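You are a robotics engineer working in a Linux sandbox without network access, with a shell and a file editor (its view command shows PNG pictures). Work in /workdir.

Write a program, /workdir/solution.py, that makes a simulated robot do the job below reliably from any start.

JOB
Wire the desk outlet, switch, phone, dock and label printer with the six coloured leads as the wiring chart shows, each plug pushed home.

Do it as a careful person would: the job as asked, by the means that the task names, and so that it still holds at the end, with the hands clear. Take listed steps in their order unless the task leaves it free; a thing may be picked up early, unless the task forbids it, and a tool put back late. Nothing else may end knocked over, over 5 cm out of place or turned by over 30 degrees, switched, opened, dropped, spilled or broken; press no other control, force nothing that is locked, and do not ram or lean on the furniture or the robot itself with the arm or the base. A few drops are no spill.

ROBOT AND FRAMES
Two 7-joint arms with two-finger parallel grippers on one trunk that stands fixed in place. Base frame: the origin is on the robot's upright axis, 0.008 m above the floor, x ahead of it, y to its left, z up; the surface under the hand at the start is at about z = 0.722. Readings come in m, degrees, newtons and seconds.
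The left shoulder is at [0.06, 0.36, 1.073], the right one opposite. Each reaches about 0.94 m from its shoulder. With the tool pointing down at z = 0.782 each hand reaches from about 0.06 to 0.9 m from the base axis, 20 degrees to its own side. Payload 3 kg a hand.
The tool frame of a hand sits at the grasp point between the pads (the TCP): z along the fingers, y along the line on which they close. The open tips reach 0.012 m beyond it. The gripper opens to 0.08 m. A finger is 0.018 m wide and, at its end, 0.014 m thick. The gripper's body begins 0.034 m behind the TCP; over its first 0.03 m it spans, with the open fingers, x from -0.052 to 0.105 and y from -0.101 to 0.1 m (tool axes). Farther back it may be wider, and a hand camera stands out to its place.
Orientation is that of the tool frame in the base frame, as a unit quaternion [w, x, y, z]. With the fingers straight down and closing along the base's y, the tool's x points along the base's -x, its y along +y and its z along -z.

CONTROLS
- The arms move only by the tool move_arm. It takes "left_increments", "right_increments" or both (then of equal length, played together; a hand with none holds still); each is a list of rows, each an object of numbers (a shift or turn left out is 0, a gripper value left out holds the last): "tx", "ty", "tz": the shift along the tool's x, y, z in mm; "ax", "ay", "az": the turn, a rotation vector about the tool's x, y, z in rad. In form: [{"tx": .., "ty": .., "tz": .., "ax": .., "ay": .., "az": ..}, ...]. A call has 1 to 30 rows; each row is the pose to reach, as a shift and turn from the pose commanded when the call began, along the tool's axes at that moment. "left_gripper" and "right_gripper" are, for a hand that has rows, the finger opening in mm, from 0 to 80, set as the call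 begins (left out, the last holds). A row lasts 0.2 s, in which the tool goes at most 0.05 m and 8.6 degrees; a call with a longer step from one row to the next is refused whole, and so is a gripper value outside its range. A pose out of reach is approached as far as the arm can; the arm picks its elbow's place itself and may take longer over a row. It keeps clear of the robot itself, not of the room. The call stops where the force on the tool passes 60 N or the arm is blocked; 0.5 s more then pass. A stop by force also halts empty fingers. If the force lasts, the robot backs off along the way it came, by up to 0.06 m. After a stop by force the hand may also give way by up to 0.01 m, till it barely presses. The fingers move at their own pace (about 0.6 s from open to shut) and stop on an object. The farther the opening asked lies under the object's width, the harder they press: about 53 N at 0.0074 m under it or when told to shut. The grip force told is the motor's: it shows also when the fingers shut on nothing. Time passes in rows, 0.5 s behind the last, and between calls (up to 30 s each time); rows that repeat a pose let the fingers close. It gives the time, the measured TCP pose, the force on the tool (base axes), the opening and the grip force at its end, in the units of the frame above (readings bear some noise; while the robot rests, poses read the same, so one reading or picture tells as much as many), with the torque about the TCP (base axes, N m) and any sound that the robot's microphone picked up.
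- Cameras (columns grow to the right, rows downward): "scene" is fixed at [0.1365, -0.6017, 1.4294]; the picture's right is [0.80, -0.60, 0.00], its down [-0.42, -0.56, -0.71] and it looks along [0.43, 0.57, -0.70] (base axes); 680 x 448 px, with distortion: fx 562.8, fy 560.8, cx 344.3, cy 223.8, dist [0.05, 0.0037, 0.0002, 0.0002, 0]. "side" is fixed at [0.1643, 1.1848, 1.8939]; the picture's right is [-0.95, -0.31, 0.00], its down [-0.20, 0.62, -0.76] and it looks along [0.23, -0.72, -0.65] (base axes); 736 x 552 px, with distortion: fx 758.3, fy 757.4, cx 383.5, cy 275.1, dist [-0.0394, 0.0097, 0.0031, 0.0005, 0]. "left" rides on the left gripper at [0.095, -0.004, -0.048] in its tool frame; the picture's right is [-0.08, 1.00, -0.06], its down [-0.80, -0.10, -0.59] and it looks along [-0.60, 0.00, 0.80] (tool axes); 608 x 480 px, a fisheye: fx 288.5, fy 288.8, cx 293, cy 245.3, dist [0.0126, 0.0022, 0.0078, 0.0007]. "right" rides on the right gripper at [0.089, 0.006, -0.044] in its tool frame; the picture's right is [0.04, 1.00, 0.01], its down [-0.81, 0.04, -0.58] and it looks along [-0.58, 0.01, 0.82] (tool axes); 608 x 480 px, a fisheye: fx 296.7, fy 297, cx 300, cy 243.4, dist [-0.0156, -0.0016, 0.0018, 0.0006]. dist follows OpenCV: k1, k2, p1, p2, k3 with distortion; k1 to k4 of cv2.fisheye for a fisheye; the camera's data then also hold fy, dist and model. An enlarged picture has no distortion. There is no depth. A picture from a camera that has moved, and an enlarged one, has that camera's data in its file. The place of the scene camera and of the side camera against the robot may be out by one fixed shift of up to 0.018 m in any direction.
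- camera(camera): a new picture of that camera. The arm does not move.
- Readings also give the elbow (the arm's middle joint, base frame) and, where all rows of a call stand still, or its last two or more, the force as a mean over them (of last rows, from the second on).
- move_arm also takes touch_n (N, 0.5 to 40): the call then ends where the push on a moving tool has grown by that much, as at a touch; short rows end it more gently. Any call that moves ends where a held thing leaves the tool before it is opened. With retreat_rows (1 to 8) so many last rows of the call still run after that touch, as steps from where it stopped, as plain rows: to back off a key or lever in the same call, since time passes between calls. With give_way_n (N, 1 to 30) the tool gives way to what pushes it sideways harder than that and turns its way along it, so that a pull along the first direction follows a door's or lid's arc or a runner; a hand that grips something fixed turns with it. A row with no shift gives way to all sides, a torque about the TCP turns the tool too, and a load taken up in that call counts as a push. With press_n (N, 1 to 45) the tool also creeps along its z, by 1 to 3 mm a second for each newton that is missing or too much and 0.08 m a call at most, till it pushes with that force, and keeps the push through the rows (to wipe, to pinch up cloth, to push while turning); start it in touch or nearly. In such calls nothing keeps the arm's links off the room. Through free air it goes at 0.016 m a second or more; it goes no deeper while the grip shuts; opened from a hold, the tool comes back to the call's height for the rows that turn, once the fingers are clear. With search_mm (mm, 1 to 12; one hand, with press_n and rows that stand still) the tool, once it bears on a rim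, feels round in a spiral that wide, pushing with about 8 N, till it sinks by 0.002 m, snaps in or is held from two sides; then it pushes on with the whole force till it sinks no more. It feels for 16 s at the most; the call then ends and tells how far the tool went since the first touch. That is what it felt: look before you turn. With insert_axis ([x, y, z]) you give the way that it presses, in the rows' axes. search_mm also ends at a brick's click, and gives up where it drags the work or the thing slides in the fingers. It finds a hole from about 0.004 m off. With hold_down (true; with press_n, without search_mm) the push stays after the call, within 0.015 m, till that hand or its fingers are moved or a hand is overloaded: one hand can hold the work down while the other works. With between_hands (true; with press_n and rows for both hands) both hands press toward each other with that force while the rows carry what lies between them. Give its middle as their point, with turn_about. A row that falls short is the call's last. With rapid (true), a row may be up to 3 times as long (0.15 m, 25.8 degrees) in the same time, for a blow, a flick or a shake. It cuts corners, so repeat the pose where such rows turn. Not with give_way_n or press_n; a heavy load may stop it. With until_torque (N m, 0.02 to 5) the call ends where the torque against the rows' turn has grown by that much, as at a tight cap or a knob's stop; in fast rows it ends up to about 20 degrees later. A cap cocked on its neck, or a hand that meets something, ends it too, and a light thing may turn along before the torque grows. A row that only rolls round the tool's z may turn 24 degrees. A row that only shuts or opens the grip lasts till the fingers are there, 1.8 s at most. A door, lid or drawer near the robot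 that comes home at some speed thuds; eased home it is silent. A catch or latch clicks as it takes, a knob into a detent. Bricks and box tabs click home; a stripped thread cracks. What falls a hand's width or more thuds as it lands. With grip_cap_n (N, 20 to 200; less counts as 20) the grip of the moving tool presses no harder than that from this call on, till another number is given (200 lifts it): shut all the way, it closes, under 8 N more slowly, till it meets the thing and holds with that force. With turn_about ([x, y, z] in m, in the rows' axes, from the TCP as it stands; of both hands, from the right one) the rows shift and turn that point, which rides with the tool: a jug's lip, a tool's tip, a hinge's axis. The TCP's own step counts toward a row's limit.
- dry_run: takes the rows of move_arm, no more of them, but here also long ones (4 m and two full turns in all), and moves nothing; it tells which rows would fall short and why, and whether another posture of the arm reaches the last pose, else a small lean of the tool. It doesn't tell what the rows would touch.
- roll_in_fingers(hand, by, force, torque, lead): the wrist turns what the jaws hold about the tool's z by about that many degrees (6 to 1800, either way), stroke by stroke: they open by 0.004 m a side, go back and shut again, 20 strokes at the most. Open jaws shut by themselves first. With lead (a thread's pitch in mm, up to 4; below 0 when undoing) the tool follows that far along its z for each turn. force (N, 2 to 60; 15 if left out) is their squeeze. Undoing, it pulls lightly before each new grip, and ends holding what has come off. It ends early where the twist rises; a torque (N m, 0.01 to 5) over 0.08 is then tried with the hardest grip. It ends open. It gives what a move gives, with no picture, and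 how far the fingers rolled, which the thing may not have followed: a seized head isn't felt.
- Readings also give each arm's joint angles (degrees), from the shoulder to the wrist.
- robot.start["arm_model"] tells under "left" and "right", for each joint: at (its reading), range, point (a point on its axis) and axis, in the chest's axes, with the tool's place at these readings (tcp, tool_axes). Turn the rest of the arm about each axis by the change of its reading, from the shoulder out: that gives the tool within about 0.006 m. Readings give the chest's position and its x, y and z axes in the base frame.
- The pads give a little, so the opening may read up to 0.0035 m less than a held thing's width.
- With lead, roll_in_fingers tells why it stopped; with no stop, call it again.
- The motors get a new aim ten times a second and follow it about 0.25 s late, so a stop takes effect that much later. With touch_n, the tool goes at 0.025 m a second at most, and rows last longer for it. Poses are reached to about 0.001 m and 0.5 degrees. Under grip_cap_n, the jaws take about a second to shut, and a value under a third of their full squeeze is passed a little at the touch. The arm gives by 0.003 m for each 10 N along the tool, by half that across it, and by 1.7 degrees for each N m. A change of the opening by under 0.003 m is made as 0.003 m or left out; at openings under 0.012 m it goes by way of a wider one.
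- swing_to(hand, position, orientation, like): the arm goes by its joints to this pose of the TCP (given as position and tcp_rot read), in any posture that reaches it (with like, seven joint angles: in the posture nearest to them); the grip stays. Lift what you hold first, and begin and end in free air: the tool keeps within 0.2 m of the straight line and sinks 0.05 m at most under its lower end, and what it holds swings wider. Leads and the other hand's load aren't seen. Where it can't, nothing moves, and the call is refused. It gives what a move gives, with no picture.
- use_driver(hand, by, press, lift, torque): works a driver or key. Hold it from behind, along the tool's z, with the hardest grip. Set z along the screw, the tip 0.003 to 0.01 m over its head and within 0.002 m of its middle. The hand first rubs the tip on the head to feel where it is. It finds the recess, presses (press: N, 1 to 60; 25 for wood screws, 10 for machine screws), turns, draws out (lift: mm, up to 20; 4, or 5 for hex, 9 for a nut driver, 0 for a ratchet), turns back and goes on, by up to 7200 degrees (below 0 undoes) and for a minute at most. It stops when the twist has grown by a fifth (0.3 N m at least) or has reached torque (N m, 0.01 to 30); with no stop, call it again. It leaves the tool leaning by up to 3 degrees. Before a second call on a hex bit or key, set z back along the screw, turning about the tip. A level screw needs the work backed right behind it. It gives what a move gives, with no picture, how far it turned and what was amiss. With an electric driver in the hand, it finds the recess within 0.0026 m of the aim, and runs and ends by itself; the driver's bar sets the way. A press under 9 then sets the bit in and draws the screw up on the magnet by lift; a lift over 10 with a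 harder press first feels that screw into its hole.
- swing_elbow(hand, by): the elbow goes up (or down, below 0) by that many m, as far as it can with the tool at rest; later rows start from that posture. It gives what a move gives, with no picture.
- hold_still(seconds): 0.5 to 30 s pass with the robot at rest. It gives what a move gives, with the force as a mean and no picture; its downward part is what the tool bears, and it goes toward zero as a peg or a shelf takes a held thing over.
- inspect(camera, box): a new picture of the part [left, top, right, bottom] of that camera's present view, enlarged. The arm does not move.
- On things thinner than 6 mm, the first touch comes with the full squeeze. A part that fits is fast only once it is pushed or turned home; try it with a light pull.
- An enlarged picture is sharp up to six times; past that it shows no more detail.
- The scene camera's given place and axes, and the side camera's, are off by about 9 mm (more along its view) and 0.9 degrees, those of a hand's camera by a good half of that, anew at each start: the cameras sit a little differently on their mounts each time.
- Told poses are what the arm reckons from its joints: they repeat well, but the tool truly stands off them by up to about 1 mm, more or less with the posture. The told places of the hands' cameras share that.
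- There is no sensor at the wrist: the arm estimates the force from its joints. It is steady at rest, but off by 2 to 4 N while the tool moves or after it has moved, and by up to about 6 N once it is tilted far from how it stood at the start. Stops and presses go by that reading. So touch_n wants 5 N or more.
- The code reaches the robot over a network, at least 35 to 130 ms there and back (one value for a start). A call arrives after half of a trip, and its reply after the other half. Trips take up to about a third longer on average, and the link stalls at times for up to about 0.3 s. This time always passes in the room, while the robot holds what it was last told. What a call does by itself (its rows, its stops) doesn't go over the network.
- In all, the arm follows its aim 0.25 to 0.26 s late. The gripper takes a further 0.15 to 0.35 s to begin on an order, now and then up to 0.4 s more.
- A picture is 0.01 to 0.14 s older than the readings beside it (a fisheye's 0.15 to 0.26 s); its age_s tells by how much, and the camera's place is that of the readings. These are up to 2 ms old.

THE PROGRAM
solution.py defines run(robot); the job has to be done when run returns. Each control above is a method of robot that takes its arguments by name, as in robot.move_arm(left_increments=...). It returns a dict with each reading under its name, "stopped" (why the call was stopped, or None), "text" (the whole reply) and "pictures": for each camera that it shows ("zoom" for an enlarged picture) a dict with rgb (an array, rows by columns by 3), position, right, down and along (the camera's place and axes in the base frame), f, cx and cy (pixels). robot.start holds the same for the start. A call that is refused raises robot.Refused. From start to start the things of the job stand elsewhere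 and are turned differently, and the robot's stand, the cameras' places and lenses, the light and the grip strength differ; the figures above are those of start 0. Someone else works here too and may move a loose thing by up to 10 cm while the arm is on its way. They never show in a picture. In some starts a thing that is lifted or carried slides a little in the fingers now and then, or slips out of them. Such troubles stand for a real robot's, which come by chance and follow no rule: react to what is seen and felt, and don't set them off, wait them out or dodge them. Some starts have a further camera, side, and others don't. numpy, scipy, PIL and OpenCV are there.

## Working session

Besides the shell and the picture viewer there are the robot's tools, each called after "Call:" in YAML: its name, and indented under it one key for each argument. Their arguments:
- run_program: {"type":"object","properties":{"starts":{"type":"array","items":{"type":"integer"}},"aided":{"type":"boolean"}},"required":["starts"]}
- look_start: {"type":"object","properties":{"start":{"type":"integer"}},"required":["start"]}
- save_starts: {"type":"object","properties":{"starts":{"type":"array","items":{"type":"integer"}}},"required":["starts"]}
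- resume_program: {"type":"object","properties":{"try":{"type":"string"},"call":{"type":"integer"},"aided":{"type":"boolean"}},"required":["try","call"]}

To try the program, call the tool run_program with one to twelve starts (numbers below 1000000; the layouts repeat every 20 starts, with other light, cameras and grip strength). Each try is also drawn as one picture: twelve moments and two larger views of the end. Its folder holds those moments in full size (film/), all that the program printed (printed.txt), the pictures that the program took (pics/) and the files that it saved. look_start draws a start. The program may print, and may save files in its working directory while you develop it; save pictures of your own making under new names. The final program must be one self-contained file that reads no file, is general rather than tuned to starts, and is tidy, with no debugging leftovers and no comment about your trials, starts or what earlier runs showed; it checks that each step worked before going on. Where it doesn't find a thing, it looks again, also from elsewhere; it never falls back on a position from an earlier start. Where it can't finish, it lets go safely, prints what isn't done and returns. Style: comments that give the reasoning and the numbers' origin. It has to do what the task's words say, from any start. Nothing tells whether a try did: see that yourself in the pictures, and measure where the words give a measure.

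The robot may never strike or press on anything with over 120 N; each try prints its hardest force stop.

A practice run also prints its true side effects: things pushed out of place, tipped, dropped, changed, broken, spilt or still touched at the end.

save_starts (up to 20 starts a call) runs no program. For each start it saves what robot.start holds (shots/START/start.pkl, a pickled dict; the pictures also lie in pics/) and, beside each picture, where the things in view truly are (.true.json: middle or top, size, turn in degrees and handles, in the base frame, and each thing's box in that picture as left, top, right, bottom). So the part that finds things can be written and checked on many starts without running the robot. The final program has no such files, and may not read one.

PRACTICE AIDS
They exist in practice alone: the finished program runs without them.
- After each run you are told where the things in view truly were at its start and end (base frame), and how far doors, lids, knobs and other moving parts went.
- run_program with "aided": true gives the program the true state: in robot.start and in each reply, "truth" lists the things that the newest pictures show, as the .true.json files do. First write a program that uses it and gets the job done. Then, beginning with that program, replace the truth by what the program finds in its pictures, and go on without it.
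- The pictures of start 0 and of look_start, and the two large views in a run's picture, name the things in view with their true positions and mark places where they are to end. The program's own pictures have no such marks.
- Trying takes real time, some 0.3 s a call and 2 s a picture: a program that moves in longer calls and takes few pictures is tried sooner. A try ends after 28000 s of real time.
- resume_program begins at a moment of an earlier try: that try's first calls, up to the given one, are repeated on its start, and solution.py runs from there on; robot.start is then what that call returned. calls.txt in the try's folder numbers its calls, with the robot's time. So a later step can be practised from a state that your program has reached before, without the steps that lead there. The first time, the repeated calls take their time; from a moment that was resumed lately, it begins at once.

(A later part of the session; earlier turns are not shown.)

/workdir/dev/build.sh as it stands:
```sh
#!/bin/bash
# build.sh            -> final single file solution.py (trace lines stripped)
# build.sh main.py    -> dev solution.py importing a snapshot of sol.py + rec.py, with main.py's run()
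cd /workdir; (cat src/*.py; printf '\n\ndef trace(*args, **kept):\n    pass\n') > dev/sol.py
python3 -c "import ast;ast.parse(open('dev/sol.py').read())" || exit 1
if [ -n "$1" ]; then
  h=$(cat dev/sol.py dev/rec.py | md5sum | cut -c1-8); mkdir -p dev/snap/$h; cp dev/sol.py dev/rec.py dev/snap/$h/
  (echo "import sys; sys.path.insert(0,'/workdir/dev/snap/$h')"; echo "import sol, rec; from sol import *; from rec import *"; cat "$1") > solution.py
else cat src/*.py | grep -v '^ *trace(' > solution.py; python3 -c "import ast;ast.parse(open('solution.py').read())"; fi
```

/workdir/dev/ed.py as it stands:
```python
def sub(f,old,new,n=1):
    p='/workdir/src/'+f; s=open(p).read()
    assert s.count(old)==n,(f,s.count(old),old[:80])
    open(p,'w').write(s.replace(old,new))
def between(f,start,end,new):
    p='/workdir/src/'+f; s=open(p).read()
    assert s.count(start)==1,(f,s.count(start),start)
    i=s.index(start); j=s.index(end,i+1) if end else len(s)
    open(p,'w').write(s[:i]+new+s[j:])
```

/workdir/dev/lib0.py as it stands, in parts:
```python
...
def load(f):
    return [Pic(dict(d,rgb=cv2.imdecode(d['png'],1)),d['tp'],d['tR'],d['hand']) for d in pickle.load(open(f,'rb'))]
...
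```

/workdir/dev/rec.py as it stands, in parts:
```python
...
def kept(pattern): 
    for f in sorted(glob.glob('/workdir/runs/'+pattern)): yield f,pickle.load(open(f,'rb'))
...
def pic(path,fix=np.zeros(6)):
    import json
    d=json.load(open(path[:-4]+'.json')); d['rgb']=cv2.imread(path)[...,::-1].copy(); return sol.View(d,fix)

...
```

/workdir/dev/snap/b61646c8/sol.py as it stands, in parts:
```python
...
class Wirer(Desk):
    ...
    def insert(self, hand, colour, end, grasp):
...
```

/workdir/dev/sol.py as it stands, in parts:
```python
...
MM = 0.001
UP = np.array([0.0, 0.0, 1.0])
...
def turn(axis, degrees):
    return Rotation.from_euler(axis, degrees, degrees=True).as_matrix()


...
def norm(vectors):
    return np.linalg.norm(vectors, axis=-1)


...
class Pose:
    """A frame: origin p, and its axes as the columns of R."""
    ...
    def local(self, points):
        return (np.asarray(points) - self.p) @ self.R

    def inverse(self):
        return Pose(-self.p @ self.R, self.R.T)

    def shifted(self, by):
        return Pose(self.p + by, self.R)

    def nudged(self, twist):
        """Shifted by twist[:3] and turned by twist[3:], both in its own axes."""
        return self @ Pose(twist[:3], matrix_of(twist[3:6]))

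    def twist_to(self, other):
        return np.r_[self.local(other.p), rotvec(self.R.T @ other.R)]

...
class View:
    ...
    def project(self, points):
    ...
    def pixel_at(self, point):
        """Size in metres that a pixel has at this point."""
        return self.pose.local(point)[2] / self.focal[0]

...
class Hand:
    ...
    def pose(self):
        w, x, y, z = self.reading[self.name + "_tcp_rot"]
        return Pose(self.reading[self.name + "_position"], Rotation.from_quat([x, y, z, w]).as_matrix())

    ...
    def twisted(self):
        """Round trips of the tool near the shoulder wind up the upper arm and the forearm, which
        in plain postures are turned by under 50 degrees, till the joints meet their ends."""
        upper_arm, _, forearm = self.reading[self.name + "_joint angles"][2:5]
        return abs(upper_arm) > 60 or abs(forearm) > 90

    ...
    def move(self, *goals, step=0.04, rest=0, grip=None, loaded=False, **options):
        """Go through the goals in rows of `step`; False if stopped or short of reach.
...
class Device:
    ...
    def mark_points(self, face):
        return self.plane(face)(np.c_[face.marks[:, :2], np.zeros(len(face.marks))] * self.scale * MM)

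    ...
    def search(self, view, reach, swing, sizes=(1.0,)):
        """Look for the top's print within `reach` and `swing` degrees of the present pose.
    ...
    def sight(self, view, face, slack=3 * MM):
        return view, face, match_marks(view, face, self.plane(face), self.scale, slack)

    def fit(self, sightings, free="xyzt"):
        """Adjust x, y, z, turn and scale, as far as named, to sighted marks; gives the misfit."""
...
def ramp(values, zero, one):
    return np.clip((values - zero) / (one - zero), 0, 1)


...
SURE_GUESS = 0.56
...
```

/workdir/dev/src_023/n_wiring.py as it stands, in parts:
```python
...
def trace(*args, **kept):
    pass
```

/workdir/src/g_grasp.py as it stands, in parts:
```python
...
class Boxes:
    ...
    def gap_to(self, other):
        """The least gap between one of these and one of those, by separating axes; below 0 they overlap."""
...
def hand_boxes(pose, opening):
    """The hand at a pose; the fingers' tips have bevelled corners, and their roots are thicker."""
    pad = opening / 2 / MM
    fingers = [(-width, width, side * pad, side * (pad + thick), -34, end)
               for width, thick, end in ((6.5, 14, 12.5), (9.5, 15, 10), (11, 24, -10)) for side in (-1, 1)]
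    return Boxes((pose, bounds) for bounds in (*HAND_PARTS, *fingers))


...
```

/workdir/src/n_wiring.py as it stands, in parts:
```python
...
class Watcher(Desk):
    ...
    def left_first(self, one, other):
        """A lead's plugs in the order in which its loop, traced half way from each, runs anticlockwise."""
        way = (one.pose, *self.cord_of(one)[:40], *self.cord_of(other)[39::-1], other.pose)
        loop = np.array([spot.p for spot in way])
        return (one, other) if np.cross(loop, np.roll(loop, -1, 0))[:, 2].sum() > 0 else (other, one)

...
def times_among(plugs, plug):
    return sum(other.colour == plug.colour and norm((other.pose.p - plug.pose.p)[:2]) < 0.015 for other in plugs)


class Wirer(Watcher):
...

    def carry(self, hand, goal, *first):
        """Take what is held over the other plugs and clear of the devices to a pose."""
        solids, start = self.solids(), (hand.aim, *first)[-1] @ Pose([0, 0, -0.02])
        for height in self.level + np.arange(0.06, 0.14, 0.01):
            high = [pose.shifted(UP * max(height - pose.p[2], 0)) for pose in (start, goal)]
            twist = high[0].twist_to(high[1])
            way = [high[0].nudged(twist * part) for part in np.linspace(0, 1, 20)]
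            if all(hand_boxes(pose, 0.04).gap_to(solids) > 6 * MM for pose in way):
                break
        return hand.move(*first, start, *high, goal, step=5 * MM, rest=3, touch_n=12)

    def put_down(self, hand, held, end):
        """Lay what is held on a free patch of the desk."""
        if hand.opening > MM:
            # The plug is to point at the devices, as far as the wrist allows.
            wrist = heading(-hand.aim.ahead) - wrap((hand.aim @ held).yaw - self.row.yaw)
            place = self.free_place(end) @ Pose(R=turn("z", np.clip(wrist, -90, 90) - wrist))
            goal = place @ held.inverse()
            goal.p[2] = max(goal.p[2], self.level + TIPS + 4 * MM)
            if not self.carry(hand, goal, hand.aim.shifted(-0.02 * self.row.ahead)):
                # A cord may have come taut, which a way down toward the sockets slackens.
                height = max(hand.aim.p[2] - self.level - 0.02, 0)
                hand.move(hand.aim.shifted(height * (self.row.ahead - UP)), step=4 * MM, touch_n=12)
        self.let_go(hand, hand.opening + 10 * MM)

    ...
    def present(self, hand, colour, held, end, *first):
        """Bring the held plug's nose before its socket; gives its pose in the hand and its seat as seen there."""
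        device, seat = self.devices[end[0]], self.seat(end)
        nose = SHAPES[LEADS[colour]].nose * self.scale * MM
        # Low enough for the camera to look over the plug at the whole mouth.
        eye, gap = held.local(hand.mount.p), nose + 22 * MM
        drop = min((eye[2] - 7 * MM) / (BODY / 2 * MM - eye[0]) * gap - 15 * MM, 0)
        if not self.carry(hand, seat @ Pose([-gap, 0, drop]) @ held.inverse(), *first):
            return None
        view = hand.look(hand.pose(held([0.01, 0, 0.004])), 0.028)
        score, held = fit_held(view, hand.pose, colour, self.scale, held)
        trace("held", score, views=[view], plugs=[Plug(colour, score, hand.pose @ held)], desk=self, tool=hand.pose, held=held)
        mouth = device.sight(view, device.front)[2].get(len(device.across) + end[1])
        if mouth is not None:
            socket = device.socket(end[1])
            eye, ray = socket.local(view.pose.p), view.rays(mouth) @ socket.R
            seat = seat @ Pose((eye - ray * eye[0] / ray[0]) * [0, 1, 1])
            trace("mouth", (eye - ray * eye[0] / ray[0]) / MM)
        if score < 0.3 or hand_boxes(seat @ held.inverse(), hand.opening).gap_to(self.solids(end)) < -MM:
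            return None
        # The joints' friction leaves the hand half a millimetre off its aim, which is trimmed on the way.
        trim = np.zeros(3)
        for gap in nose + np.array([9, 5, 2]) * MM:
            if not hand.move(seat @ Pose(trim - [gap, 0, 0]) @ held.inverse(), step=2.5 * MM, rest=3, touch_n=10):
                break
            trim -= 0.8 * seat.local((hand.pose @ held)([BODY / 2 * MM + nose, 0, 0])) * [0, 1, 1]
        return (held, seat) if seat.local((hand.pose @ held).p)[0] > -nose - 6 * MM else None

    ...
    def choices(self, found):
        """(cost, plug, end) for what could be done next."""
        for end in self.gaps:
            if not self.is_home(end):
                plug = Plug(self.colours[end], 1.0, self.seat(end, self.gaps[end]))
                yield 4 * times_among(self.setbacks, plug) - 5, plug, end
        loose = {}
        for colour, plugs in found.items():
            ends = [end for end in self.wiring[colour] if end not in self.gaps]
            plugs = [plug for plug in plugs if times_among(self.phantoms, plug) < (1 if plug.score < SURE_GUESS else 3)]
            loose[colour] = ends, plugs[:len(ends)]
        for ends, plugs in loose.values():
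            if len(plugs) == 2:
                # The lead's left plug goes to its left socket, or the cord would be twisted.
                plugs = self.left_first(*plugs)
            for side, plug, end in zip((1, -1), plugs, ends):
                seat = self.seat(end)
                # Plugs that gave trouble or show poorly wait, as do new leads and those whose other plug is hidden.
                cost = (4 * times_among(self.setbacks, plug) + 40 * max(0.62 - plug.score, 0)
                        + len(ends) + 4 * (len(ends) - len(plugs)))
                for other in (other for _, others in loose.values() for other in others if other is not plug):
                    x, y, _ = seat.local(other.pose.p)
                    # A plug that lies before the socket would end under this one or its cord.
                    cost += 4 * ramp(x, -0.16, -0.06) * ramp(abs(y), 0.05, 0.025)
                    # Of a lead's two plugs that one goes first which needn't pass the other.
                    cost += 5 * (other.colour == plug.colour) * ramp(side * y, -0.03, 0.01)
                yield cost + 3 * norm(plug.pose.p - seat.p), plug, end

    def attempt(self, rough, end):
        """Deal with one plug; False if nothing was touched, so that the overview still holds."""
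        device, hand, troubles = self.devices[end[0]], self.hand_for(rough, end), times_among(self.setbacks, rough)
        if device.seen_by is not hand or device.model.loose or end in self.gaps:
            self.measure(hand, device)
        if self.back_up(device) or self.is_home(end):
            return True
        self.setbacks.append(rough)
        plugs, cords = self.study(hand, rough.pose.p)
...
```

```bash
cd /workdir && grep -h mount runs/026_start105/log.txt; awk '$1>=592 && $1<=676' runs/026_start105/moves.txt | sed -E "s/'//g; s/The call (ended|stopped)//" | cut -c1-215 | head -50
```

```text
29|68s mount left [2.0 -0.3 -0.7 0.7 -0.7 0.7] 0.29 10 
33|77s mount left [1.9 1.3 -0.4 1.0 -0.7 0.7] 0.31 10 
66|144s mount right [-2.3 -0.3 0.8 0.2 -0.0 0.3] 0.13 10 
70|152s mount right [-2.3 0.0 0.8 0.3 -0.0 0.3] 0.12 10 
592 left 9 {left_gripper: 80.0} [0.4609, -0.1572, 0.877] [-2.8, 1.4, -0.2] 0.08 0.0 [59.4, 32.6, -7.0, 102.1, -1.2, 46.8, 105.7] []
594 left 13 {left_gripper: 24.003597497405977} [0.4849, -0.118, 0.8588] [-1.4, 2.0, 0.3] 0.0238 0.0 [37.6, 29.8, 10.9, 113.5, -13.0, 29.5, 18.4] []
595 left 19 {touch_n: 10.0} [0.4854, -0.1175, 0.7793] [-2.1, 2.7, 1.3] 0.0238 0.1 [39.8, 39.5, 7.9, 111.2, -15.7, 22.0, 20.6] []
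597 left 13 {touch_n: 9.0} [0.4901, -0.1214, 0.7414] [-1.9, 1.7, 4.1] 0.0234 0.0 [40.8, 45.2, 6.6, 107.7, -16.4, 19.6, 21.1] []
598 left 3 {left_gripper: 0.0} [0.4897, -0.122, 0.7411] [-1.7, 0.7, 6.3] 0.015 45.6 [41.0, 45.3, 6.4, 107.8, -16.5, 19.2, 21.2] []
599 left 22 {touch_n: 12.0} [0.5147, -0.0615, 0.7834] [-1.6, 0.3, 1.3] 0.015 45.9 [37.6, 36.4, 4.5, 116.6, -11.7, 18.5, 28.0] []
600 left 22 {touch_n: 9.983028802155626} [0.56, 0.0256, 0.7845] [1.1, -5.5, 0.6] 0.0149 46.2 [33.2, 34.0, 0.3, 122.0, -4.0, 13.3, 38.3] ["stopped in row 22 (left hand): the force on the tool changed by as much as wa
601 left 22 {touch_n: 12.0} [0.5418, 0.0181, 0.8029] [5.7, -7.7, -2.8] 0.0149 46.0 [35.6, 30.2, -0.5, 125.6, -4.2, 12.7, 40.5] ["stopped in row 10 (left hand): the force on the tool changed by as much as was asked; 
602 left 21 {touch_n: 12.0} [0.5965, 0.0319, 0.7454] [-0.4, -0.6, 2.8] 0.0149 45.7 [30.4, 42.4, 0.7, 114.0, -3.8, 12.7, 35.5] []
603 left 3 {left_gripper: 24.9} [0.5967, 0.0324, 0.7454] [-1.5, 1.3, 2.0] 0.025 0.1 [30.3, 42.4, 0.7, 114.0, -3.8, 12.7, 35.5] []
604 left 5 {touch_n: 10.0} [0.5888, 0.0366, 0.7891] [-0.9, 0.8, 2.0] 0.025 0.0 [30.1, 35.3, 1.1, 118.4, -3.6, 15.5, 35.3] []
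605 left 7 {touch_n: 8.0} [0.589, 0.0363, 0.8588] [-1.8, 1.1, 0.5] 0.025 0.0 [29.7, 26.3, 1.7, 120.2, -3.0, 22.6, 34.8] []
606 left 6 {left_gripper: 80.0} [0.5871, 0.1253, 0.8722] [-1.7, -0.2, -1.8] 0.08 0.1 [19.7, 20.3, 4.2, 125.4, -4.5, 29.6, 12.3] []
608 left 10 {left_gripper: 80.0} [0.5935, 0.101, 0.8722] [-1.8, 2.7, 1.0] 0.08 0.0 [32.8, 23.1, -6.3, 119.8, -3.5, 35.0, 64.5] []
610 left 13 {left_gripper: 80.0} [0.4599, 0.4206, 0.9932] [-0.6, 1.9, 0.7] 0.08 0.1 [9.6, -12.6, -18.1, 142.2, -3.8, 61.8, 5.1] []
612 left 11 {left_gripper: 80.0} [0.5097, 0.1446, 0.9932] [-2.3, 1.8, -1.6] 0.08 0.1 [24.0, 2.3, -0.5, 126.1, 7.5, 61.7, 29.6] []
614 left 12 {} [0.4695, 0.5502, 1.0002] [-1.9, 0.2, -1.7] 0.08 0.1 [3.9, -12.5, -28.6, 142.3, -7.9, 48.9, -18.9] []
615 right 14 {right_gripper: 80.0} [0.5567, -0.1262, 0.9979] [-1.8, -2.6, -0.3] 0.0798 0.1 [-7.1, 12.9, 33.2, 113.5, -4.1, 67.2, 17.8] []
617 right 12 {} [0.4698, -0.5508, 0.9994] [-3.1, 0.1, 0.8] 0.0798 0.0 [-33.7, -10.9, 8.7, 142.3, 1.9, 48.6, -26.4] []
618 left 15 {left_gripper: 80.0} [0.5865, 0.1251, 0.8724] [-0.2, 2.2, 0.8] 0.08 0.0 [30.3, 20.2, -6.1, 125.6, 2.7, 29.2, 7.2] []
620 left 10 {left_gripper: 80.0} [0.5927, 0.1007, 0.8721] [-2.6, 1.6, -0.7] 0.08 0.1 [43.1, 23.9, -16.5, 120.1, 3.5, 34.7, 60.0] []
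622 left 13 {left_gripper: 80.0} [0.5621, 0.0478, 0.8767] [-2.3, 0.9, 0.0] 0.08 0.0 [29.7, 21.6, 2.1, 122.2, 0.0, 31.4, -8.1] []
624 left 11 {left_gripper: 80.0} [0.6478, 0.0294, 0.8943] [-2.0, 1.0, 1.1] 0.08 0.2 [30.5, 38.7, -3.8, 87.0, 11.0, 64.4, 32.1] []
626 left 11 {left_gripper: 80.0} [0.5771, -0.0172, 0.8767] [-2.2, 1.3, 1.3] 0.08 0.1 [54.4, 31.4, -18.7, 106.5, 6.5, 44.2, 93.6] []
628 left 8 {left_gripper: 29.313169971680352} [0.585, 0.0226, 0.8584] [-2.8, 0.4, 0.1] 0.0289 0.0 [45.5, 27.3, -12.2, 119.9, -9.7, 21.6, 45.7] []
629 left 20 {touch_n: 10.0} [0.5849, 0.0228, 0.7774] [-0.2, 2.9, 1.5] 0.0289 0.0 [45.0, 38.1, -11.8, 117.4, -9.2, 13.6, 47.2] []
631 left 12 {touch_n: 9.0} [0.5955, 0.0233, 0.7387] [-1.5, 1.3, 1.6] 0.0289 0.1 [43.6, 44.4, -11.1, 113.2, -8.7, 11.3, 46.9] []
632 left 3 {left_gripper: 0.0} [0.5958, 0.0232, 0.739] [-1.9, 0.1, 0.9] 0.015 45.9 [44.0, 44.5, -11.4, 113.4, -8.6, 10.8, 47.4] []
633 left 22 {touch_n: 12.0} [0.5827, 0.0392, 0.7852] [0.6, -4.5, 0.2] 0.015 46.0 [50.8, 37.1, -17.9, 117.9, -10.5, 18.5, 53.5] ["stopped in row 17 (left hand): the force on the tool changed by as much as was asked; 
634 left 22 {touch_n: 12.0} [0.5588, 0.0274, 0.8033] [5.4, -6.1, -2.5] 0.015 45.9 [55.2, 33.3, -19.9, 121.4, -11.7, 19.4, 57.1] ["stopped in row 14 (left hand): the force on the tool changed by as much as was asked;
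635 left 21 {touch_n: 12.0} [0.6009, 0.0411, 0.7565] [-2.5, -1.3, 1.2] 0.015 45.8 [48.6, 42.6, -16.9, 113.1, -9.7, 17.8, 52.8] ["stopped in row 19 (left hand): the force on the tool changed by as much as was asked; 
636 left 3 {left_gripper: 25.0} [0.6024, 0.0426, 0.7576] [0.2, 1.4, 0.9] 0.025 0.1 [48.4, 42.5, -16.9, 113.1, -9.7, 17.9, 52.6] []
637 left 5 {touch_n: 10.0} [0.5909, 0.0372, 0.8008] [-1.4, 1.6, -0.2] 0.025 0.1 [50.6, 36.0, -18.1, 116.6, -10.5, 21.2, 53.1] []
638 left 6 {touch_n: 8.0} [0.5903, 0.0366, 0.8578] [-1.0, 2.7, 2.5] 0.025 0.1 [51.6, 28.5, -19.0, 118.1, -11.5, 27.0, 52.3] []
639 left 7 {left_gripper: 80.0} [0.5859, 0.1233, 0.873] [-2.3, -0.5, -0.3] 0.08 0.1 [29.6, 20.1, -5.1, 125.4, 0.7, 29.6, 9.7] []
641 left 10 {left_gripper: 80.0} [0.5922, 0.0995, 0.8729] [-2.7, 3.7, -0.9] 0.08 0.0 [41.8, 23.6, -15.1, 120.0, 2.2, 34.9, 61.5] []
643 left 13 {left_gripper: 80.0} [0.4567, 0.4174, 0.9956] [-1.6, 2.9, -0.9] 0.08 0.1 [22.1, -14.9, -29.9, 142.8, -7.6, 62.3, 8.8] []
645 left 10 {left_gripper: 80.0} [0.51, 0.145, 0.9933] [-2.0, 1.0, 0.8] 0.08 0.1 [35.7, 2.4, -12.4, 126.0, 7.9, 61.9, 29.3] []
647 left 12 {} [0.4697, 0.5507, 1.0] [-2.7, 3.0, -0.7] 0.08 0.1 [14.9, -13.9, -39.5, 141.9, -11.5, 49.8, -16.0] []
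648 right 14 {right_gripper: 80.0} [0.5558, -0.1266, 0.996] [-2.8, -1.4, -0.7] 0.0798 0.0 [-6.7, 13.0, 32.9, 113.6, -4.3, 67.3, 17.8] []
650 right 12 {} [0.4692, -0.5504, 0.9995] [-2.6, -0.5, 0.7] 0.0798 0.1 [-33.2, -11.1, 8.2, 142.4, 2.0, 48.6, -26.6] []
651 left 15 {left_gripper: 80.0} [0.586, 0.125, 0.8719] [-1.6, 2.5, 0.2] 0.08 0.0 [41.5, 21.1, -16.8, 125.4, 9.9, 29.9, 2.6] []
653 left 10 {left_gripper: 80.0} [0.592, 0.1, 0.8725] [-2.0, -0.3, 2.1] 0.08 0.0 [53.4, 25.4, -26.8, 120.1, 11.8, 35.1, 54.2] []
655 left 13 {left_gripper: 80.0} [0.5634, 0.0526, 0.8758] [-1.8, 0.6, -0.4] 0.08 0.1 [41.2, 21.8, -9.7, 122.5, 7.9, 31.4, -14.1] []
657 left 11 {left_gripper: 80.0} [0.6482, 0.0333, 0.8937] [-0.9, 0.0, -0.9] 0.08 0.0 [38.8, 39.4, -14.5, 86.9, 17.9, 65.7, 27.8] []
659 left 11 {left_gripper: 80.0} [0.5771, -0.0129, 0.8766] [-2.0, 3.0, 0.6] 0.08 0.1 [63.7, 33.6, -29.3, 106.5, 15.3, 45.4, 88.0] []
661 left 8 {left_gripper: 29.29827583583114} [0.583, 0.0271, 0.8585] [-0.8, 1.0, 1.1] 0.0292 0.1 [54.2, 28.0, -20.6, 120.9, 1.0, 21.1, 38.0] []
662 left 20 {touch_n: 10.0} [0.5831, 0.0271, 0.7778] [-2.1, 1.6, 0.2] 0.0292 0.1 [50.9, 38.6, -16.8, 118.3, 3.5, 13.2, 37.7] []
664 left 12 {touch_n: 9.0} [0.5938, 0.028, 0.7389] [-3.4, 2.0, 2.3] 0.0292 0.1 [48.5, 44.8, -14.8, 114.1, 4.2, 10.9, 37.1] []
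665 left 3 {left_gripper: 0.0} [0.5937, 0.0279, 0.7389] [-3.8, 1.9, 2.0] 0.0152 46.2 [48.5, 44.8, -14.8, 114.1, 4.2, 10.8, 37.1] []
```

```bash
cd /workdir && for d in runs/02[136]_start*; do echo -n "${d#runs/0??_start}: "; grep -h mount $d/log.txt | awk '{printf "%s%s ", substr($3,1,1), $(NF-1)}'; echo -n " | "; done; echo; head -16 runs/026_start105/moves.txt | sed -E "s/'//g" | cut -c1-190; ls runs/026_start105/pics/0[0-3]*.png | xargs -n1 basename | tr '\n' ' '
```

```text
43: l0.10 l0.10 r0.11 r0.11  | 44: l0.16 l0.16 r0.15 r0.16  | 45: l0.11 l0.12 r0.14 r0.13  | 47: l0.10 l0.10 r0.13 r0.17  | 49: l0.11 l0.11 r0.09 r0.08  | 50: l0.11 l0.11 r0.15 r0.13  | 51: l0.09 l0.09 r0.09 r0.11  | 52: l0.13 l0.13 r0.14 r0.13  | 54: l0.11 l0.10 r0.10 r0.11  | 56: l0.07 l0.07 r0.12 r0.15  | 57: l0.08 l0.08 r0.14 r0.13  | 58: l0.13 l0.16 r0.13 r0.12  | 59: l0.07 l0.09 r0.12 r0.14  | 65: l0.08 l0.09 r0.11 r0.11  | 69: l0.13 l0.17 r0.13 r0.12  | 72: l0.10 l0.11 r0.10 r0.09  | 103: l0.12 l0.12 r0.11 r0.10  | 105: l0.29 l0.31 r0.13 r0.12  | 107: l0.10 l0.09 r0.08 r0.07  | 109: l0.15 l0.18 r0.07 r0.07  | 112: l0.09 l0.14 r0.10 r0.09  | 117: l0.10 l0.13 r0.13 r0.13  | 118: l0.12 l0.13 r0.16 r0.16  | 119: l0.08 l0.09 r0.10 r0.08  | 
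6 right 15 {} [0.4694, -0.5505, 1.0] [-2.0, 0.0, -1.0] 0.08 0.0 [10.8, -13.4, -35.4, 142.1, -10.2, 49.4, -17.3] []
7 left 7 {left_gripper: 80.0} [0.5643, 0.299, 0.975] [-1.1, 3.0, 0.3] 0.08 0.1 [-1.1, 0.6, 8.0, 133.1, -0.2, 46.4, 18.1] []
10 left 5 {} [0.5652, 0.2984, 0.9578] [-1.3, 0.5, 0.6] 0.08 0.1 [-1.0, 2.5, 8.0, 133.7, -0.6, 43.9, 17.9] []
12 left 13 {} [0.5937, 0.2807, 0.9049] [-1.8, 0.2, 1.8] 0.08 0.1 [4.5, 12.7, 3.9, 129.4, -1.4, 37.8, 79.9] []
14 left 13 {} [0.5603, 0.3166, 0.9245] [-1.2, 1.8, 0.5] 0.08 0.1 [6.4, 9.6, 4.8, 129.0, -28.5, 54.4, 41.3] []
16 left 13 {} [0.5823, 0.3261, 0.9045] [-1.5, 1.0, 0.9] 0.08 0.0 [-7.6, 10.6, 11.1, 132.7, -3.2, 36.8, -43.7] []
18 left 13 {} [0.5675, 0.2786, 0.9258] [-1.5, 0.8, 1.7] 0.08 0.0 [-9.0, 6.1, 14.0, 136.6, 37.5, 37.0, -14.8] []
20 left 8 {} [0.5952, 0.3033, 0.9224] [-2.0, -1.3, 2.8] 0.08 0.0 [-3.1, 18.5, 8.2, 114.7, 2.5, 64.1, 14.2] []
22 left 10 {} [0.5448, 0.2945, 0.9033] [-1.4, 1.4, 0.8] 0.08 0.0 [5.5, 4.3, -4.1, 148.8, -53.5, 5.6, 64.5] []
24 left 9 {} [0.5645, 0.2751, 0.8644] [-1.6, 2.1, 1.8] 0.08 0.1 [4.5, 13.2, 4.9, 138.4, -17.0, 24.0, 63.0] []
26 left 12 {} [0.5553, 0.3191, 0.8646] [-1.9, 1.8, 1.6] 0.08 0.1 [-15.7, 11.6, 19.0, 143.2, -5.7, 18.3, -9.6] []
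28 left 8 {} [0.564, 0.2976, 0.8543] [-0.3, 3.1, 0.8] 0.08 0.1 [-6.5, 15.4, 12.9, 135.8, -7.0, 29.3, 22.6] []
30 left 10 {left_gripper: 4.0} [0.6016, 0.3055, 0.8433] [-2.3, -0.1, -0.2] 0.004 0.0 [-11.2, 21.9, 16.3, 128.2, -11.6, 31.3, -6.0] []
31 left 11 {touch_n: 7.0} [0.6014, 0.3054, 0.802] [-2.1, 0.5, 0.6] 0.004 0.1 [-9.5, 27.4, 13.9, 127.3, -14.3, 26.7, -4.1] []
32 left 20 {touch_n: 7.0} [0.6012, 0.3059, 0.7939] [-2.3, 1.3, 0.3] 0.004 0.0 [-9.2, 28.6, 13.5, 127.1, -14.9, 25.8, -4.1] ["stopped in row 13 (left hand): the force on the tool changed by a
33 left 5 {} [0.6013, 0.3055, 0.8428] [-1.5, -0.6, 3.4] 0.004 0.1 [-11.0, 21.9, 16.1, 128.2, -11.6, 31.2, -6.5] []
000_left.png 000_right.png 000_scene.png 000_side.png 002_left.png 003_right.png 004_left.png 005_zoom.png 009_zoom.png 010_zoom.png 013_zoom.png 015_zoom.png 018_zoom.png 020_zoom.png 023_zoom.png 025_zoom.png 027_zoom.png 030_zoom.png 032_zoom.png 035_zoom.png 
```

```bash
cd /workdir/dev && cat > t23.py <<'EOF'
import sol,rec,numpy as np,cv2,json
from sol import *
from rec import pic
R='/workdir/runs/026_start105/pics/'
import glob,os
ns=sorted(int(os.path.basename(f).split('_')[0]) for f in glob.glob(R+'0[0-4]*_zoom.png'))[3:13]; print(ns)
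P=lambda n,fix=np.zeros(6): pic(R+'%03d_zoom.png'%n,fix)
w=next(rec.kept('026_start105/keep/022_*'))[1]['desk']; d=w.devices['SWITCH']; fix=w.left.fix
print(json.load(open(R+'004_left.json')))
print('mount',w.left.mount.p,w.left.mount.R[:,2],'right',w.right.mount.p)
views=[P(n,fix) for n in ns]
s=[d.sight(v,d.top) for v in views if d.search(v,0.02,3)]
d.fit(s,'xyzts')
for (v,f,m),n in zip(s,ns):
    r=(np.array(list(m.values()))-v.project(d.mark_points(f)[list(m)]))*v.pixel_at(d.label)*1000
    print(n,v.shot['age_s'],len(m),np.round(r.mean(0),2),np.round(r.std(0),2))
EOF
python3 t23.py 2>&1 | tail -14
```

```text
[13, 15, 18, 20, 23, 25, 27, 30, 32, 35]
{'position': [0.3612, 0.3326, 1.0659], 'right': [-0.0326, 0.9984, 0.0457], 'down': [0.7961, -0.0017, 0.6052], 'along': [0.6043, 0.0561, -0.7948], 'f': 334.2, 'cx': 307.4, 'cy': 244.6, 'fy': 334.6, 'dist': [-0.0341, 0.0069, 0.0062, 0.001], 'model': 'fisheye', 'age_s': 0.22}
mount [ 0.088   0.0017 -0.0483] [-0.6026  0.0557  0.7961] right [ 0.0844 -0.003  -0.0444]
13 0.212 5 [-0.13  0.  ] [0.19 0.03]
15 0.222 5 [0.29 0.25] [0.12 0.16]
18 0.195 5 [ 0.09 -0.  ] [0.25 0.11]
20 0.225 5 [0.23 0.02] [0.15 0.16]
23 0.221 5 [-0.14  0.17] [0.21 0.07]
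25 0.212 5 [0.79 0.12] [0.2  0.09]
27 0.2 5 [-0.78 -0.58] [0.24 0.09]
30 0.196 5 [-0.23 -0.02] [0.15 0.08]
32 0.203 5 [-0.42  0.02] [0.19 0.08]
35 0.204 5 [0.34 0.05] [0.18 0.03]
```

```bash
cd /workdir/dev && cat t12.py | head -20; python3 t12.py 330 4 026_start105 82.0 82.2 84.0 86.0 88.2 90.0 90.2 92.0 100.2 101.0 106.2 106.1 2>&1 | tail -3
```

```text
import sys; sys.path.insert(0,'/workdir/dev')
from rec import *; from sol import *; from mont import mont
from fits import get
ims=[]
size=int(sys.argv[1]); cols=int(sys.argv[2])
for a in sys.argv[3:]:
    if 'start' in a: run=a; continue
    n,*k=a.split('.'); V=get(run,n)['views']
    for v in ([V[int(i)] for i in k] or V):
        im=cv2.resize(v.rgb[::-1,::-1,::-1].copy(),(size,size),interpolation=cv2.INTER_AREA); im=np.clip(im*(140/np.median(im)),0,255).astype(np.uint8); cv2.putText(im,f'{run[9:]}#{a}',(2,12),0,0.42,(0,255,255),1); ims.append(im)
mont(ims,cols,'/workdir/v/a.png')
```

View /workdir/v/a.png

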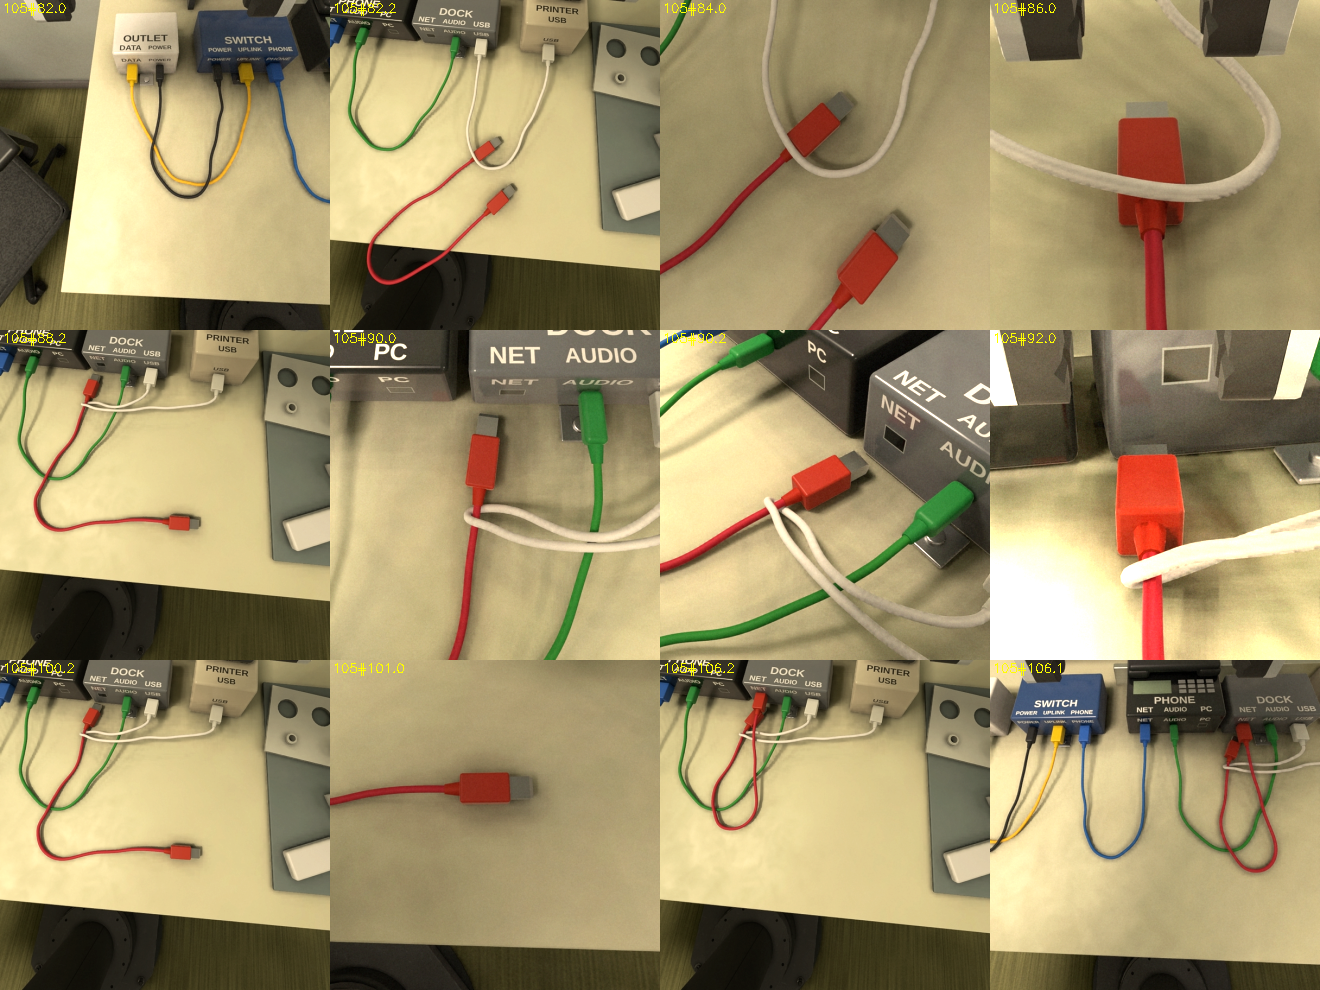

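```bash
cd /workdir
cat > dev/stat.py <<'EOF'
import sys,glob,re
for pat in sys.argv[1:]:
  out=[]
  for d in sorted(glob.glob('/workdir/runs/'+pat)):
    t=open(d+'/log.txt').read(); A=t.split(' CHOSE ')[1:]
    stop=[a.split()[0][:3]+a.split()[1][2:5]+a.split()[2][0] for a in A if ' hover ' in a and ' held ' not in a and ' push ' not in a and ' measure ' in a.split(' hover ')[1].split('RESULT')[0]]
    out.append('%s: att %d pinch %d sidle %d/%d nose %d stop %s'%(d.split('start')[1],len(A),t.count(' pinch '),sum('SIDLE' in a and ' hover ' in a and 'True' in a.split('RESULT')[1].split('\n')[0] for a in A),sum('SIDLE' in a and ' hover ' in a for a in A),t.count(' nosefirst'),','.join(stop)))
  print('\n'.join(out))
EOF
python3 dev/stat.py '021_*' '023_*' '026_*' 2>&1 | tail -30
```

```text
43: att 19 pinch 2 sidle 0/0 nose 0 stop 
44: att 19 pinch 3 sidle 0/0 nose 0 stop 
45: att 17 pinch 1 sidle 0/0 nose 0 stop 
47: att 16 pinch 1 sidle 0/0 nose 0 stop 
49: att 25 pinch 4 sidle 0/0 nose 0 stop 
50: att 16 pinch 1 sidle 0/0 nose 0 stop 
51: att 12 pinch 0 sidle 0/0 nose 0 stop 
52: att 21 pinch 2 sidle 0/0 nose 0 stop 
54: att 15 pinch 0 sidle 0/0 nose 0 stop 
56: att 18 pinch 3 sidle 0/0 nose 0 stop 
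57: att 23 pinch 4 sidle 0/0 nose 0 stop 
58: att 25 pinch 5 sidle 0/0 nose 0 stop 
59: att 19 pinch 3 sidle 0/0 nose 0 stop 
65: att 13 pinch 0 sidle 0/0 nose 0 stop 
69: att 30 pinch 4 sidle 0/0 nose 0 stop greDOC1
72: att 32 pinch 8 sidle 0/0 nose 0 stop 
103: att 14 pinch 0 sidle 1/1 nose 0 stop 
105: att 80 pinch 18 sidle 0/0 nose 0 stop redPHO2,redPHO2,redPHO2,redPHO2,redPHO2
107: att 17 pinch 2 sidle 0/0 nose 0 stop 
109: att 23 pinch 1 sidle 0/2 nose 0 stop 
112: att 16 pinch 1 sidle 0/0 nose 0 stop 
117: att 16 pinch 1 sidle 2/2 nose 0 stop 
118: att 19 pinch 3 sidle 0/0 nose 0 stop 
119: att 21 pinch 3 sidle 0/1 nose 0 stop 
```

```bash
cd /workdir && for r in 109 119; do python3 dev/sum.py 026_start$r | grep -E 'SIDLE|==' | cut -c1-170; done; grep -h -A3 SIDLE runs/026_start1{09,19}/log.txt | grep -B1 -A2 hover | cut -c1-200
```

```text
== 026_start109
366 red PHON2 #53 [-144,-401,6][-36,1,0]SIDLE10c4.7l8 X
587 red DOCK0 #89 [-52,-511,6][-40,0,1]SIDLE0c0.1l15 TOUCH4.6 X
648 gre DOCK1 #99 [-90,-118,5][8,0,1]cov SIDLE10c3.3l15 TOUCH8.2 X
== 026_start119
362 blu SWIT2 #47 [-37,-183,6][-1,2,0]SIDLE0c0.5l15 TOUCH7.2 X
685 red DOCK0 #99 [-184,-420,6][-101,2,3]SIDLE-19c2.1l8 X
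691 red DOCK0 #101 [-184,-420,6][-100,2,3]SIDLE-9c3.8l8 PINCH12 [0.8 0.0] GRIP2.30/5.00 X
715 red DOCK0 #105 [-90,-352,7][-46,2,-0]cov SIDLE0c4.3l8 X
722 red DOCK0 #107 [-90,-352,7][-46,2,-0]cov SIDLE0c4.2l8 PINCH16 [1.0 0.0] GRIP2.60/5.00 X
594|1759s plan red ('DOCK', 0) right [-52.1 -511.7 6.7] False #90 ypr[-40.6 0.8 1.3] SIDLE0 cost 5.2 crowd 0.1 lean 15 grip[-6.2 0.2 7.9] open 32 stance[-25.6 0.8 1.5]
597|1766s hover 0.77 [0.7 0.1 -0.2] #91
601|1776s touched [1.9 -0.0 4.6] [-2.0 -1.3 2.9] 
603|1784s RESULT red ('DOCK', 0) False 
--
655|1960s plan green ('DOCK', 1) right [-90.9 -118.0 5.6] True #100 ypr[8.8 0.1 1.2] SIDLE10 cost 10.2 crowd 3.3 lean 15 grip[1.0 0.2 11.1] open 24 stance[8.8 0.1 1.2]
658|1966s hover 0.83 [0.2 -0.0 -0.1] #101
662|1979s touched [2.9 -0.2 8.2] [0.0 0.1 -0.5] 
664|1987s RESULT green ('DOCK', 1) False 
--
373|976s plan blue ('SWITCH', 2) left [-37.0 -183.2 6.7] False #48 ypr[-1.7 2.5 0.7] SIDLE0 cost 3.9 crowd 0.5 lean 15 grip[-6.0 0.1 8.0] open 28 stance[-1.7 2.5 0.7]
376|984s hover 0.84 [0.6 0.1 -0.0] #49
380|994s touched [1.3 3.0 7.2] [1.1 -1.2 -0.2] 
382|1001s RESULT blue ('SWITCH', 2) False 
```

```bash
cd /workdir && (awk '$1>=598 && $1<=602 || $1>=659 && $1<=662' runs/026_start109/moves.txt; awk '$1>=377 && $1<=380' runs/026_start119/moves.txt) | sed -E "s/'//g; s/\[[-0-9., ]{35,}\]//" | cut -c1-150; cd dev; python3 t12.py 260 5 026_start109 89.0 89.1 91 99.0 101 026_start119 47.0 47.1 47.2 49 50.1 2>&1 | tail -3
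```

```text
598 right 5 {right_gripper: 4.0} [0.5575, -0.2789, 0.7786] [-1.5, -0.3, -2.1] 0.0043 0.1  [stops so far: 1, the hardest at 60 N]
599 right 9 {touch_n: 9.0} [0.5642, -0.2825, 0.7495] [-0.3, 0.4, 0.4] 0.0043 0.1  [stops so far: 1, the hardest at 60 N]
600 right 4 {right_gripper: 32.45025894415695} [0.5634, -0.2823, 0.7493] [-2.6, 0.0, 0.1] 0.0321 0.1  [stops so far: 1, the hardest at 60 N]
601 right 6 {touch_n: 9.0} [0.5645, -0.2823, 0.7398] [-2.0, -1.3, 2.9] 0.0321 0.0  [stops so far: 1, the hardest at 60 N, "stopped in row 6 (right han
602 right 3 {right_gripper: 32.45025894415695} [0.5645, -0.2822, 0.7398] [-2.1, -1.3, 3.1] 0.032 0.1  [stops so far: 1, the hardest at 60 N]
659 right 6 {right_gripper: 4.0} [0.502, 0.1152, 0.7757] [-0.2, -1.0, -0.2] 0.0039 0.0  [stops so far: 1, the hardest at 60 N]
660 right 11 {touch_n: 9.0} [0.5112, 0.1068, 0.7465] [-1.2, 0.1, -0.9] 0.0037 0.1  [stops so far: 1, the hardest at 60 N]
661 right 4 {right_gripper: 24.002188585361218} [0.5112, 0.107, 0.7466] [-1.1, 0.3, -0.9] 0.0236 0.1  [stops so far: 1, the hardest at 60 N]
662 right 5 {touch_n: 9.0} [0.5119, 0.1074, 0.7456] [0.0, 0.1, -0.5] 0.0236 0.0  [stops so far: 1, the hardest at 60 N, "stopped in row 3 (right hand)
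377 left 5 {left_gripper: 4.0} [0.692, 0.0645, 0.7804] [0.3, 0.4, -0.7] 0.004 0.1  []
378 left 9 {touch_n: 9.0} [0.6985, 0.0665, 0.7513] [0.6, -1.2, 0.6] 0.004 0.0  []
379 left 4 {left_gripper: 27.788303757510047} [0.6973, 0.0641, 0.7512] [-2.7, -3.3, 0.3] 0.0277 0.1  []
380 left 6 {touch_n: 9.0} [0.6988, 0.063, 0.7439] [1.1, -1.2, -0.2] 0.0277 0.1  ["stopped in row 5 (left hand): the force on the tool changed by as mu
```

View /workdir/v/a.png

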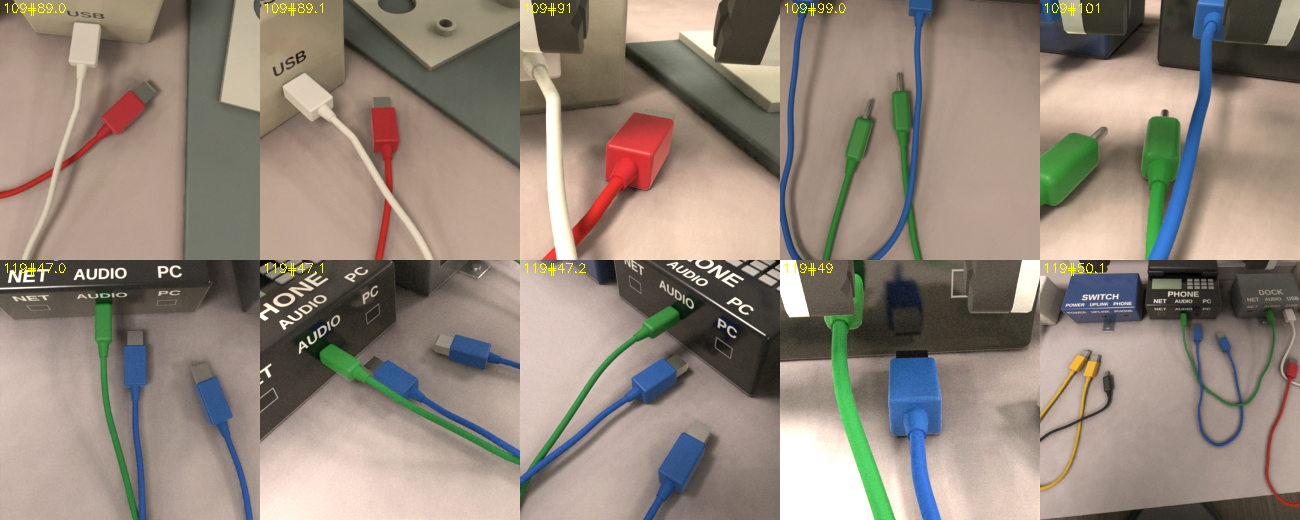

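```bash
cd /workdir && cat > /tmp/e4.py <<'EOF'
import sys; sys.path.insert(0,'/workdir/dev')
from ed import *
G,N='g_grasp.py','n_wiring.py'
between(N,'''    def carry(self''','''    def put_down(''','''    def carry(self, hand, goal, *first, via=()):
        """Take what is held through the `first` poses, then over the other plugs and clear of the devices to a pose."""
        solids, start = self.solids(), (hand.aim, *first)[-1]
        if start.p[2] < self.level + 0.05:
            start = start @ Pose([0, 0, -0.02])
        for height in self.level + np.arange(0.06, 0.14, 0.01):
            high = [pose.shifted(UP * max(height - pose.p[2], 0)) for pose in (start, *via, goal)]
            way = [one.nudged(one.twist_to(other) * part)
                   for one, other in zip(high, high[1:]) for part in np.linspace(0, 1, 20)]
            if all(hand_boxes(pose, 0.04).gap_to(solids) > 6 * MM for pose in way):
                break
        return hand.move(*first, start, *high, goal, step=5 * MM, rest=3, touch_n=12)

    def carry_nose_first(self, hand, goal):
        """A loop that a plug has been lifted through clings to its boot while it pulls from the side.
        With the nose turned away from the pull, it slides down the cord instead."""
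        side = -np.sign(hand.force @ self.row.R[:, 1])
        onward, turned = side * self.row.R[:, 1], turn("z", 60 * side) @ goal.R
        trace("nosefirst", side, hand.force)
        return self.carry(hand, goal, hand.aim.shifted(-0.015 * onward),
                          via=[Pose(hand.aim.p - 0.015 * onward, turned),
                               Pose(goal.p + 0.04 * onward - 0.03 * self.row.ahead, turned)])

''')
sub(N,'''        if not self.carry(hand, seat @ Pose([-gap, 0, drop]) @ held.inverse(), *first):
''','''        goal = seat @ Pose([-gap, 0, drop]) @ held.inverse()
        if not (self.carry(hand, goal, *first) or hand.opening > MM and self.carry_nose_first(hand, goal)):
''')
between(N,'''        loose = {}
        for colour, plugs in found.items():''','''    def attempt(''','''        jobs = []
        for colour, plugs in found.items():
            ends = [end for end in self.wiring[colour] if end not in self.gaps]
            plugs = [plug for plug in plugs if times_among(self.phantoms, plug) < (1 if plug.score < SURE_GUESS else 3)]
            if len(plugs) >= len(ends) == 2:
                # The lead's left plug goes to its left socket, or the cord would be twisted.
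                plugs = self.left_first(*plugs[:2])
            jobs += zip(plugs, ends)
        for plug, end in jobs:
            yield self.reluctance(plug, end, [job for job in jobs if job[1] != end]), plug, end

    def reluctance(self, plug, end, other_jobs):
        """How much speaks against taking this plug next; one setback with it counts 4."""
        seat, ends = self.seat(end), self.wiring[plug.colour]
        last = any(other in self.gaps for other in ends)
        # Plugs that gave trouble or show poorly wait, as do new leads and those whose other plug is hidden.
        cost = 4 * times_among(self.setbacks, plug) + 40 * max(0.62 - plug.score, 0) + 3 * norm(plug.pose.p - seat.p)
        if not last:
            cost += 1 + 4 * all(other.colour != plug.colour for other, _ in other_jobs)
        loop = Pose(np.mean([self.seat(other).p for other in ends], 0), self.row.R)
        for other, its_end in other_jobs:
            x, y, _ = seat.local(other.pose.p)
            # A plug that lies before the socket would end under this one or its cord.
            cost += 4 * ramp(x, -0.16, -0.06) * ramp(abs(y), 0.05, 0.025)
            if other.colour == plug.colour:
                # Of a lead's two plugs that one goes first which needn't pass the other.
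                cost += 5 * ramp(y if end == ends[0] else -y, -0.03, 0.01)
            elif last and norm(self.seat(its_end).p - loop.p) > 0.15:
                # A lead's loop is some 0.15 m long. Once closed, it would tether a plug under it that has farther to go.
                x, y, _ = loop.local(other.pose.p)
                cost += 4 * ramp(x, -0.22, -0.18) * ramp(abs(y) - norm(seat.p - loop.p), 0.03, 0.01)
        return cost

''')
EOF
python3 /tmp/e4.py 2>&1 | tail -3; dev/build.sh; python3 dev/lint.py;  awk 'length>120 {print FNR": "length}' solution.py; cat dev/resume.sh; dev/resume.sh 026_start105 616 2; cat solution.py
```

```text
unused top ['run']
unread attrs set()
undefined in persist {'trouble'}
1636: 121
#!/bin/bash
# resume.sh RUN CALL [max results] [keep setbacks 0/1] -> dev solution.py for resume_program
cat > /workdir/dev/m_resume.py <<P
def run(robot):
    w=restore(robot,'$1',$2,${3:-99})
    if not ${4:-0}: w.setbacks=[]
    try: w.wire()
    except Stuck as e: print('STUCK',e)
    print('home',sum(map(w.is_home,w.colours)))
P
/workdir/dev/build.sh dev/m_resume.py
import sys; sys.path.insert(0,'/workdir/dev/snap/20c59299')
import sol, rec; from sol import *; from rec import *
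def run(robot):
    w=restore(robot,'026_start105',616,2)
    if not 0: w.setbacks=[]
    try: w.wire()
    except Stuck as e: print('STUCK',e)
    print('home',sum(map(w.is_home,w.colours)))
```

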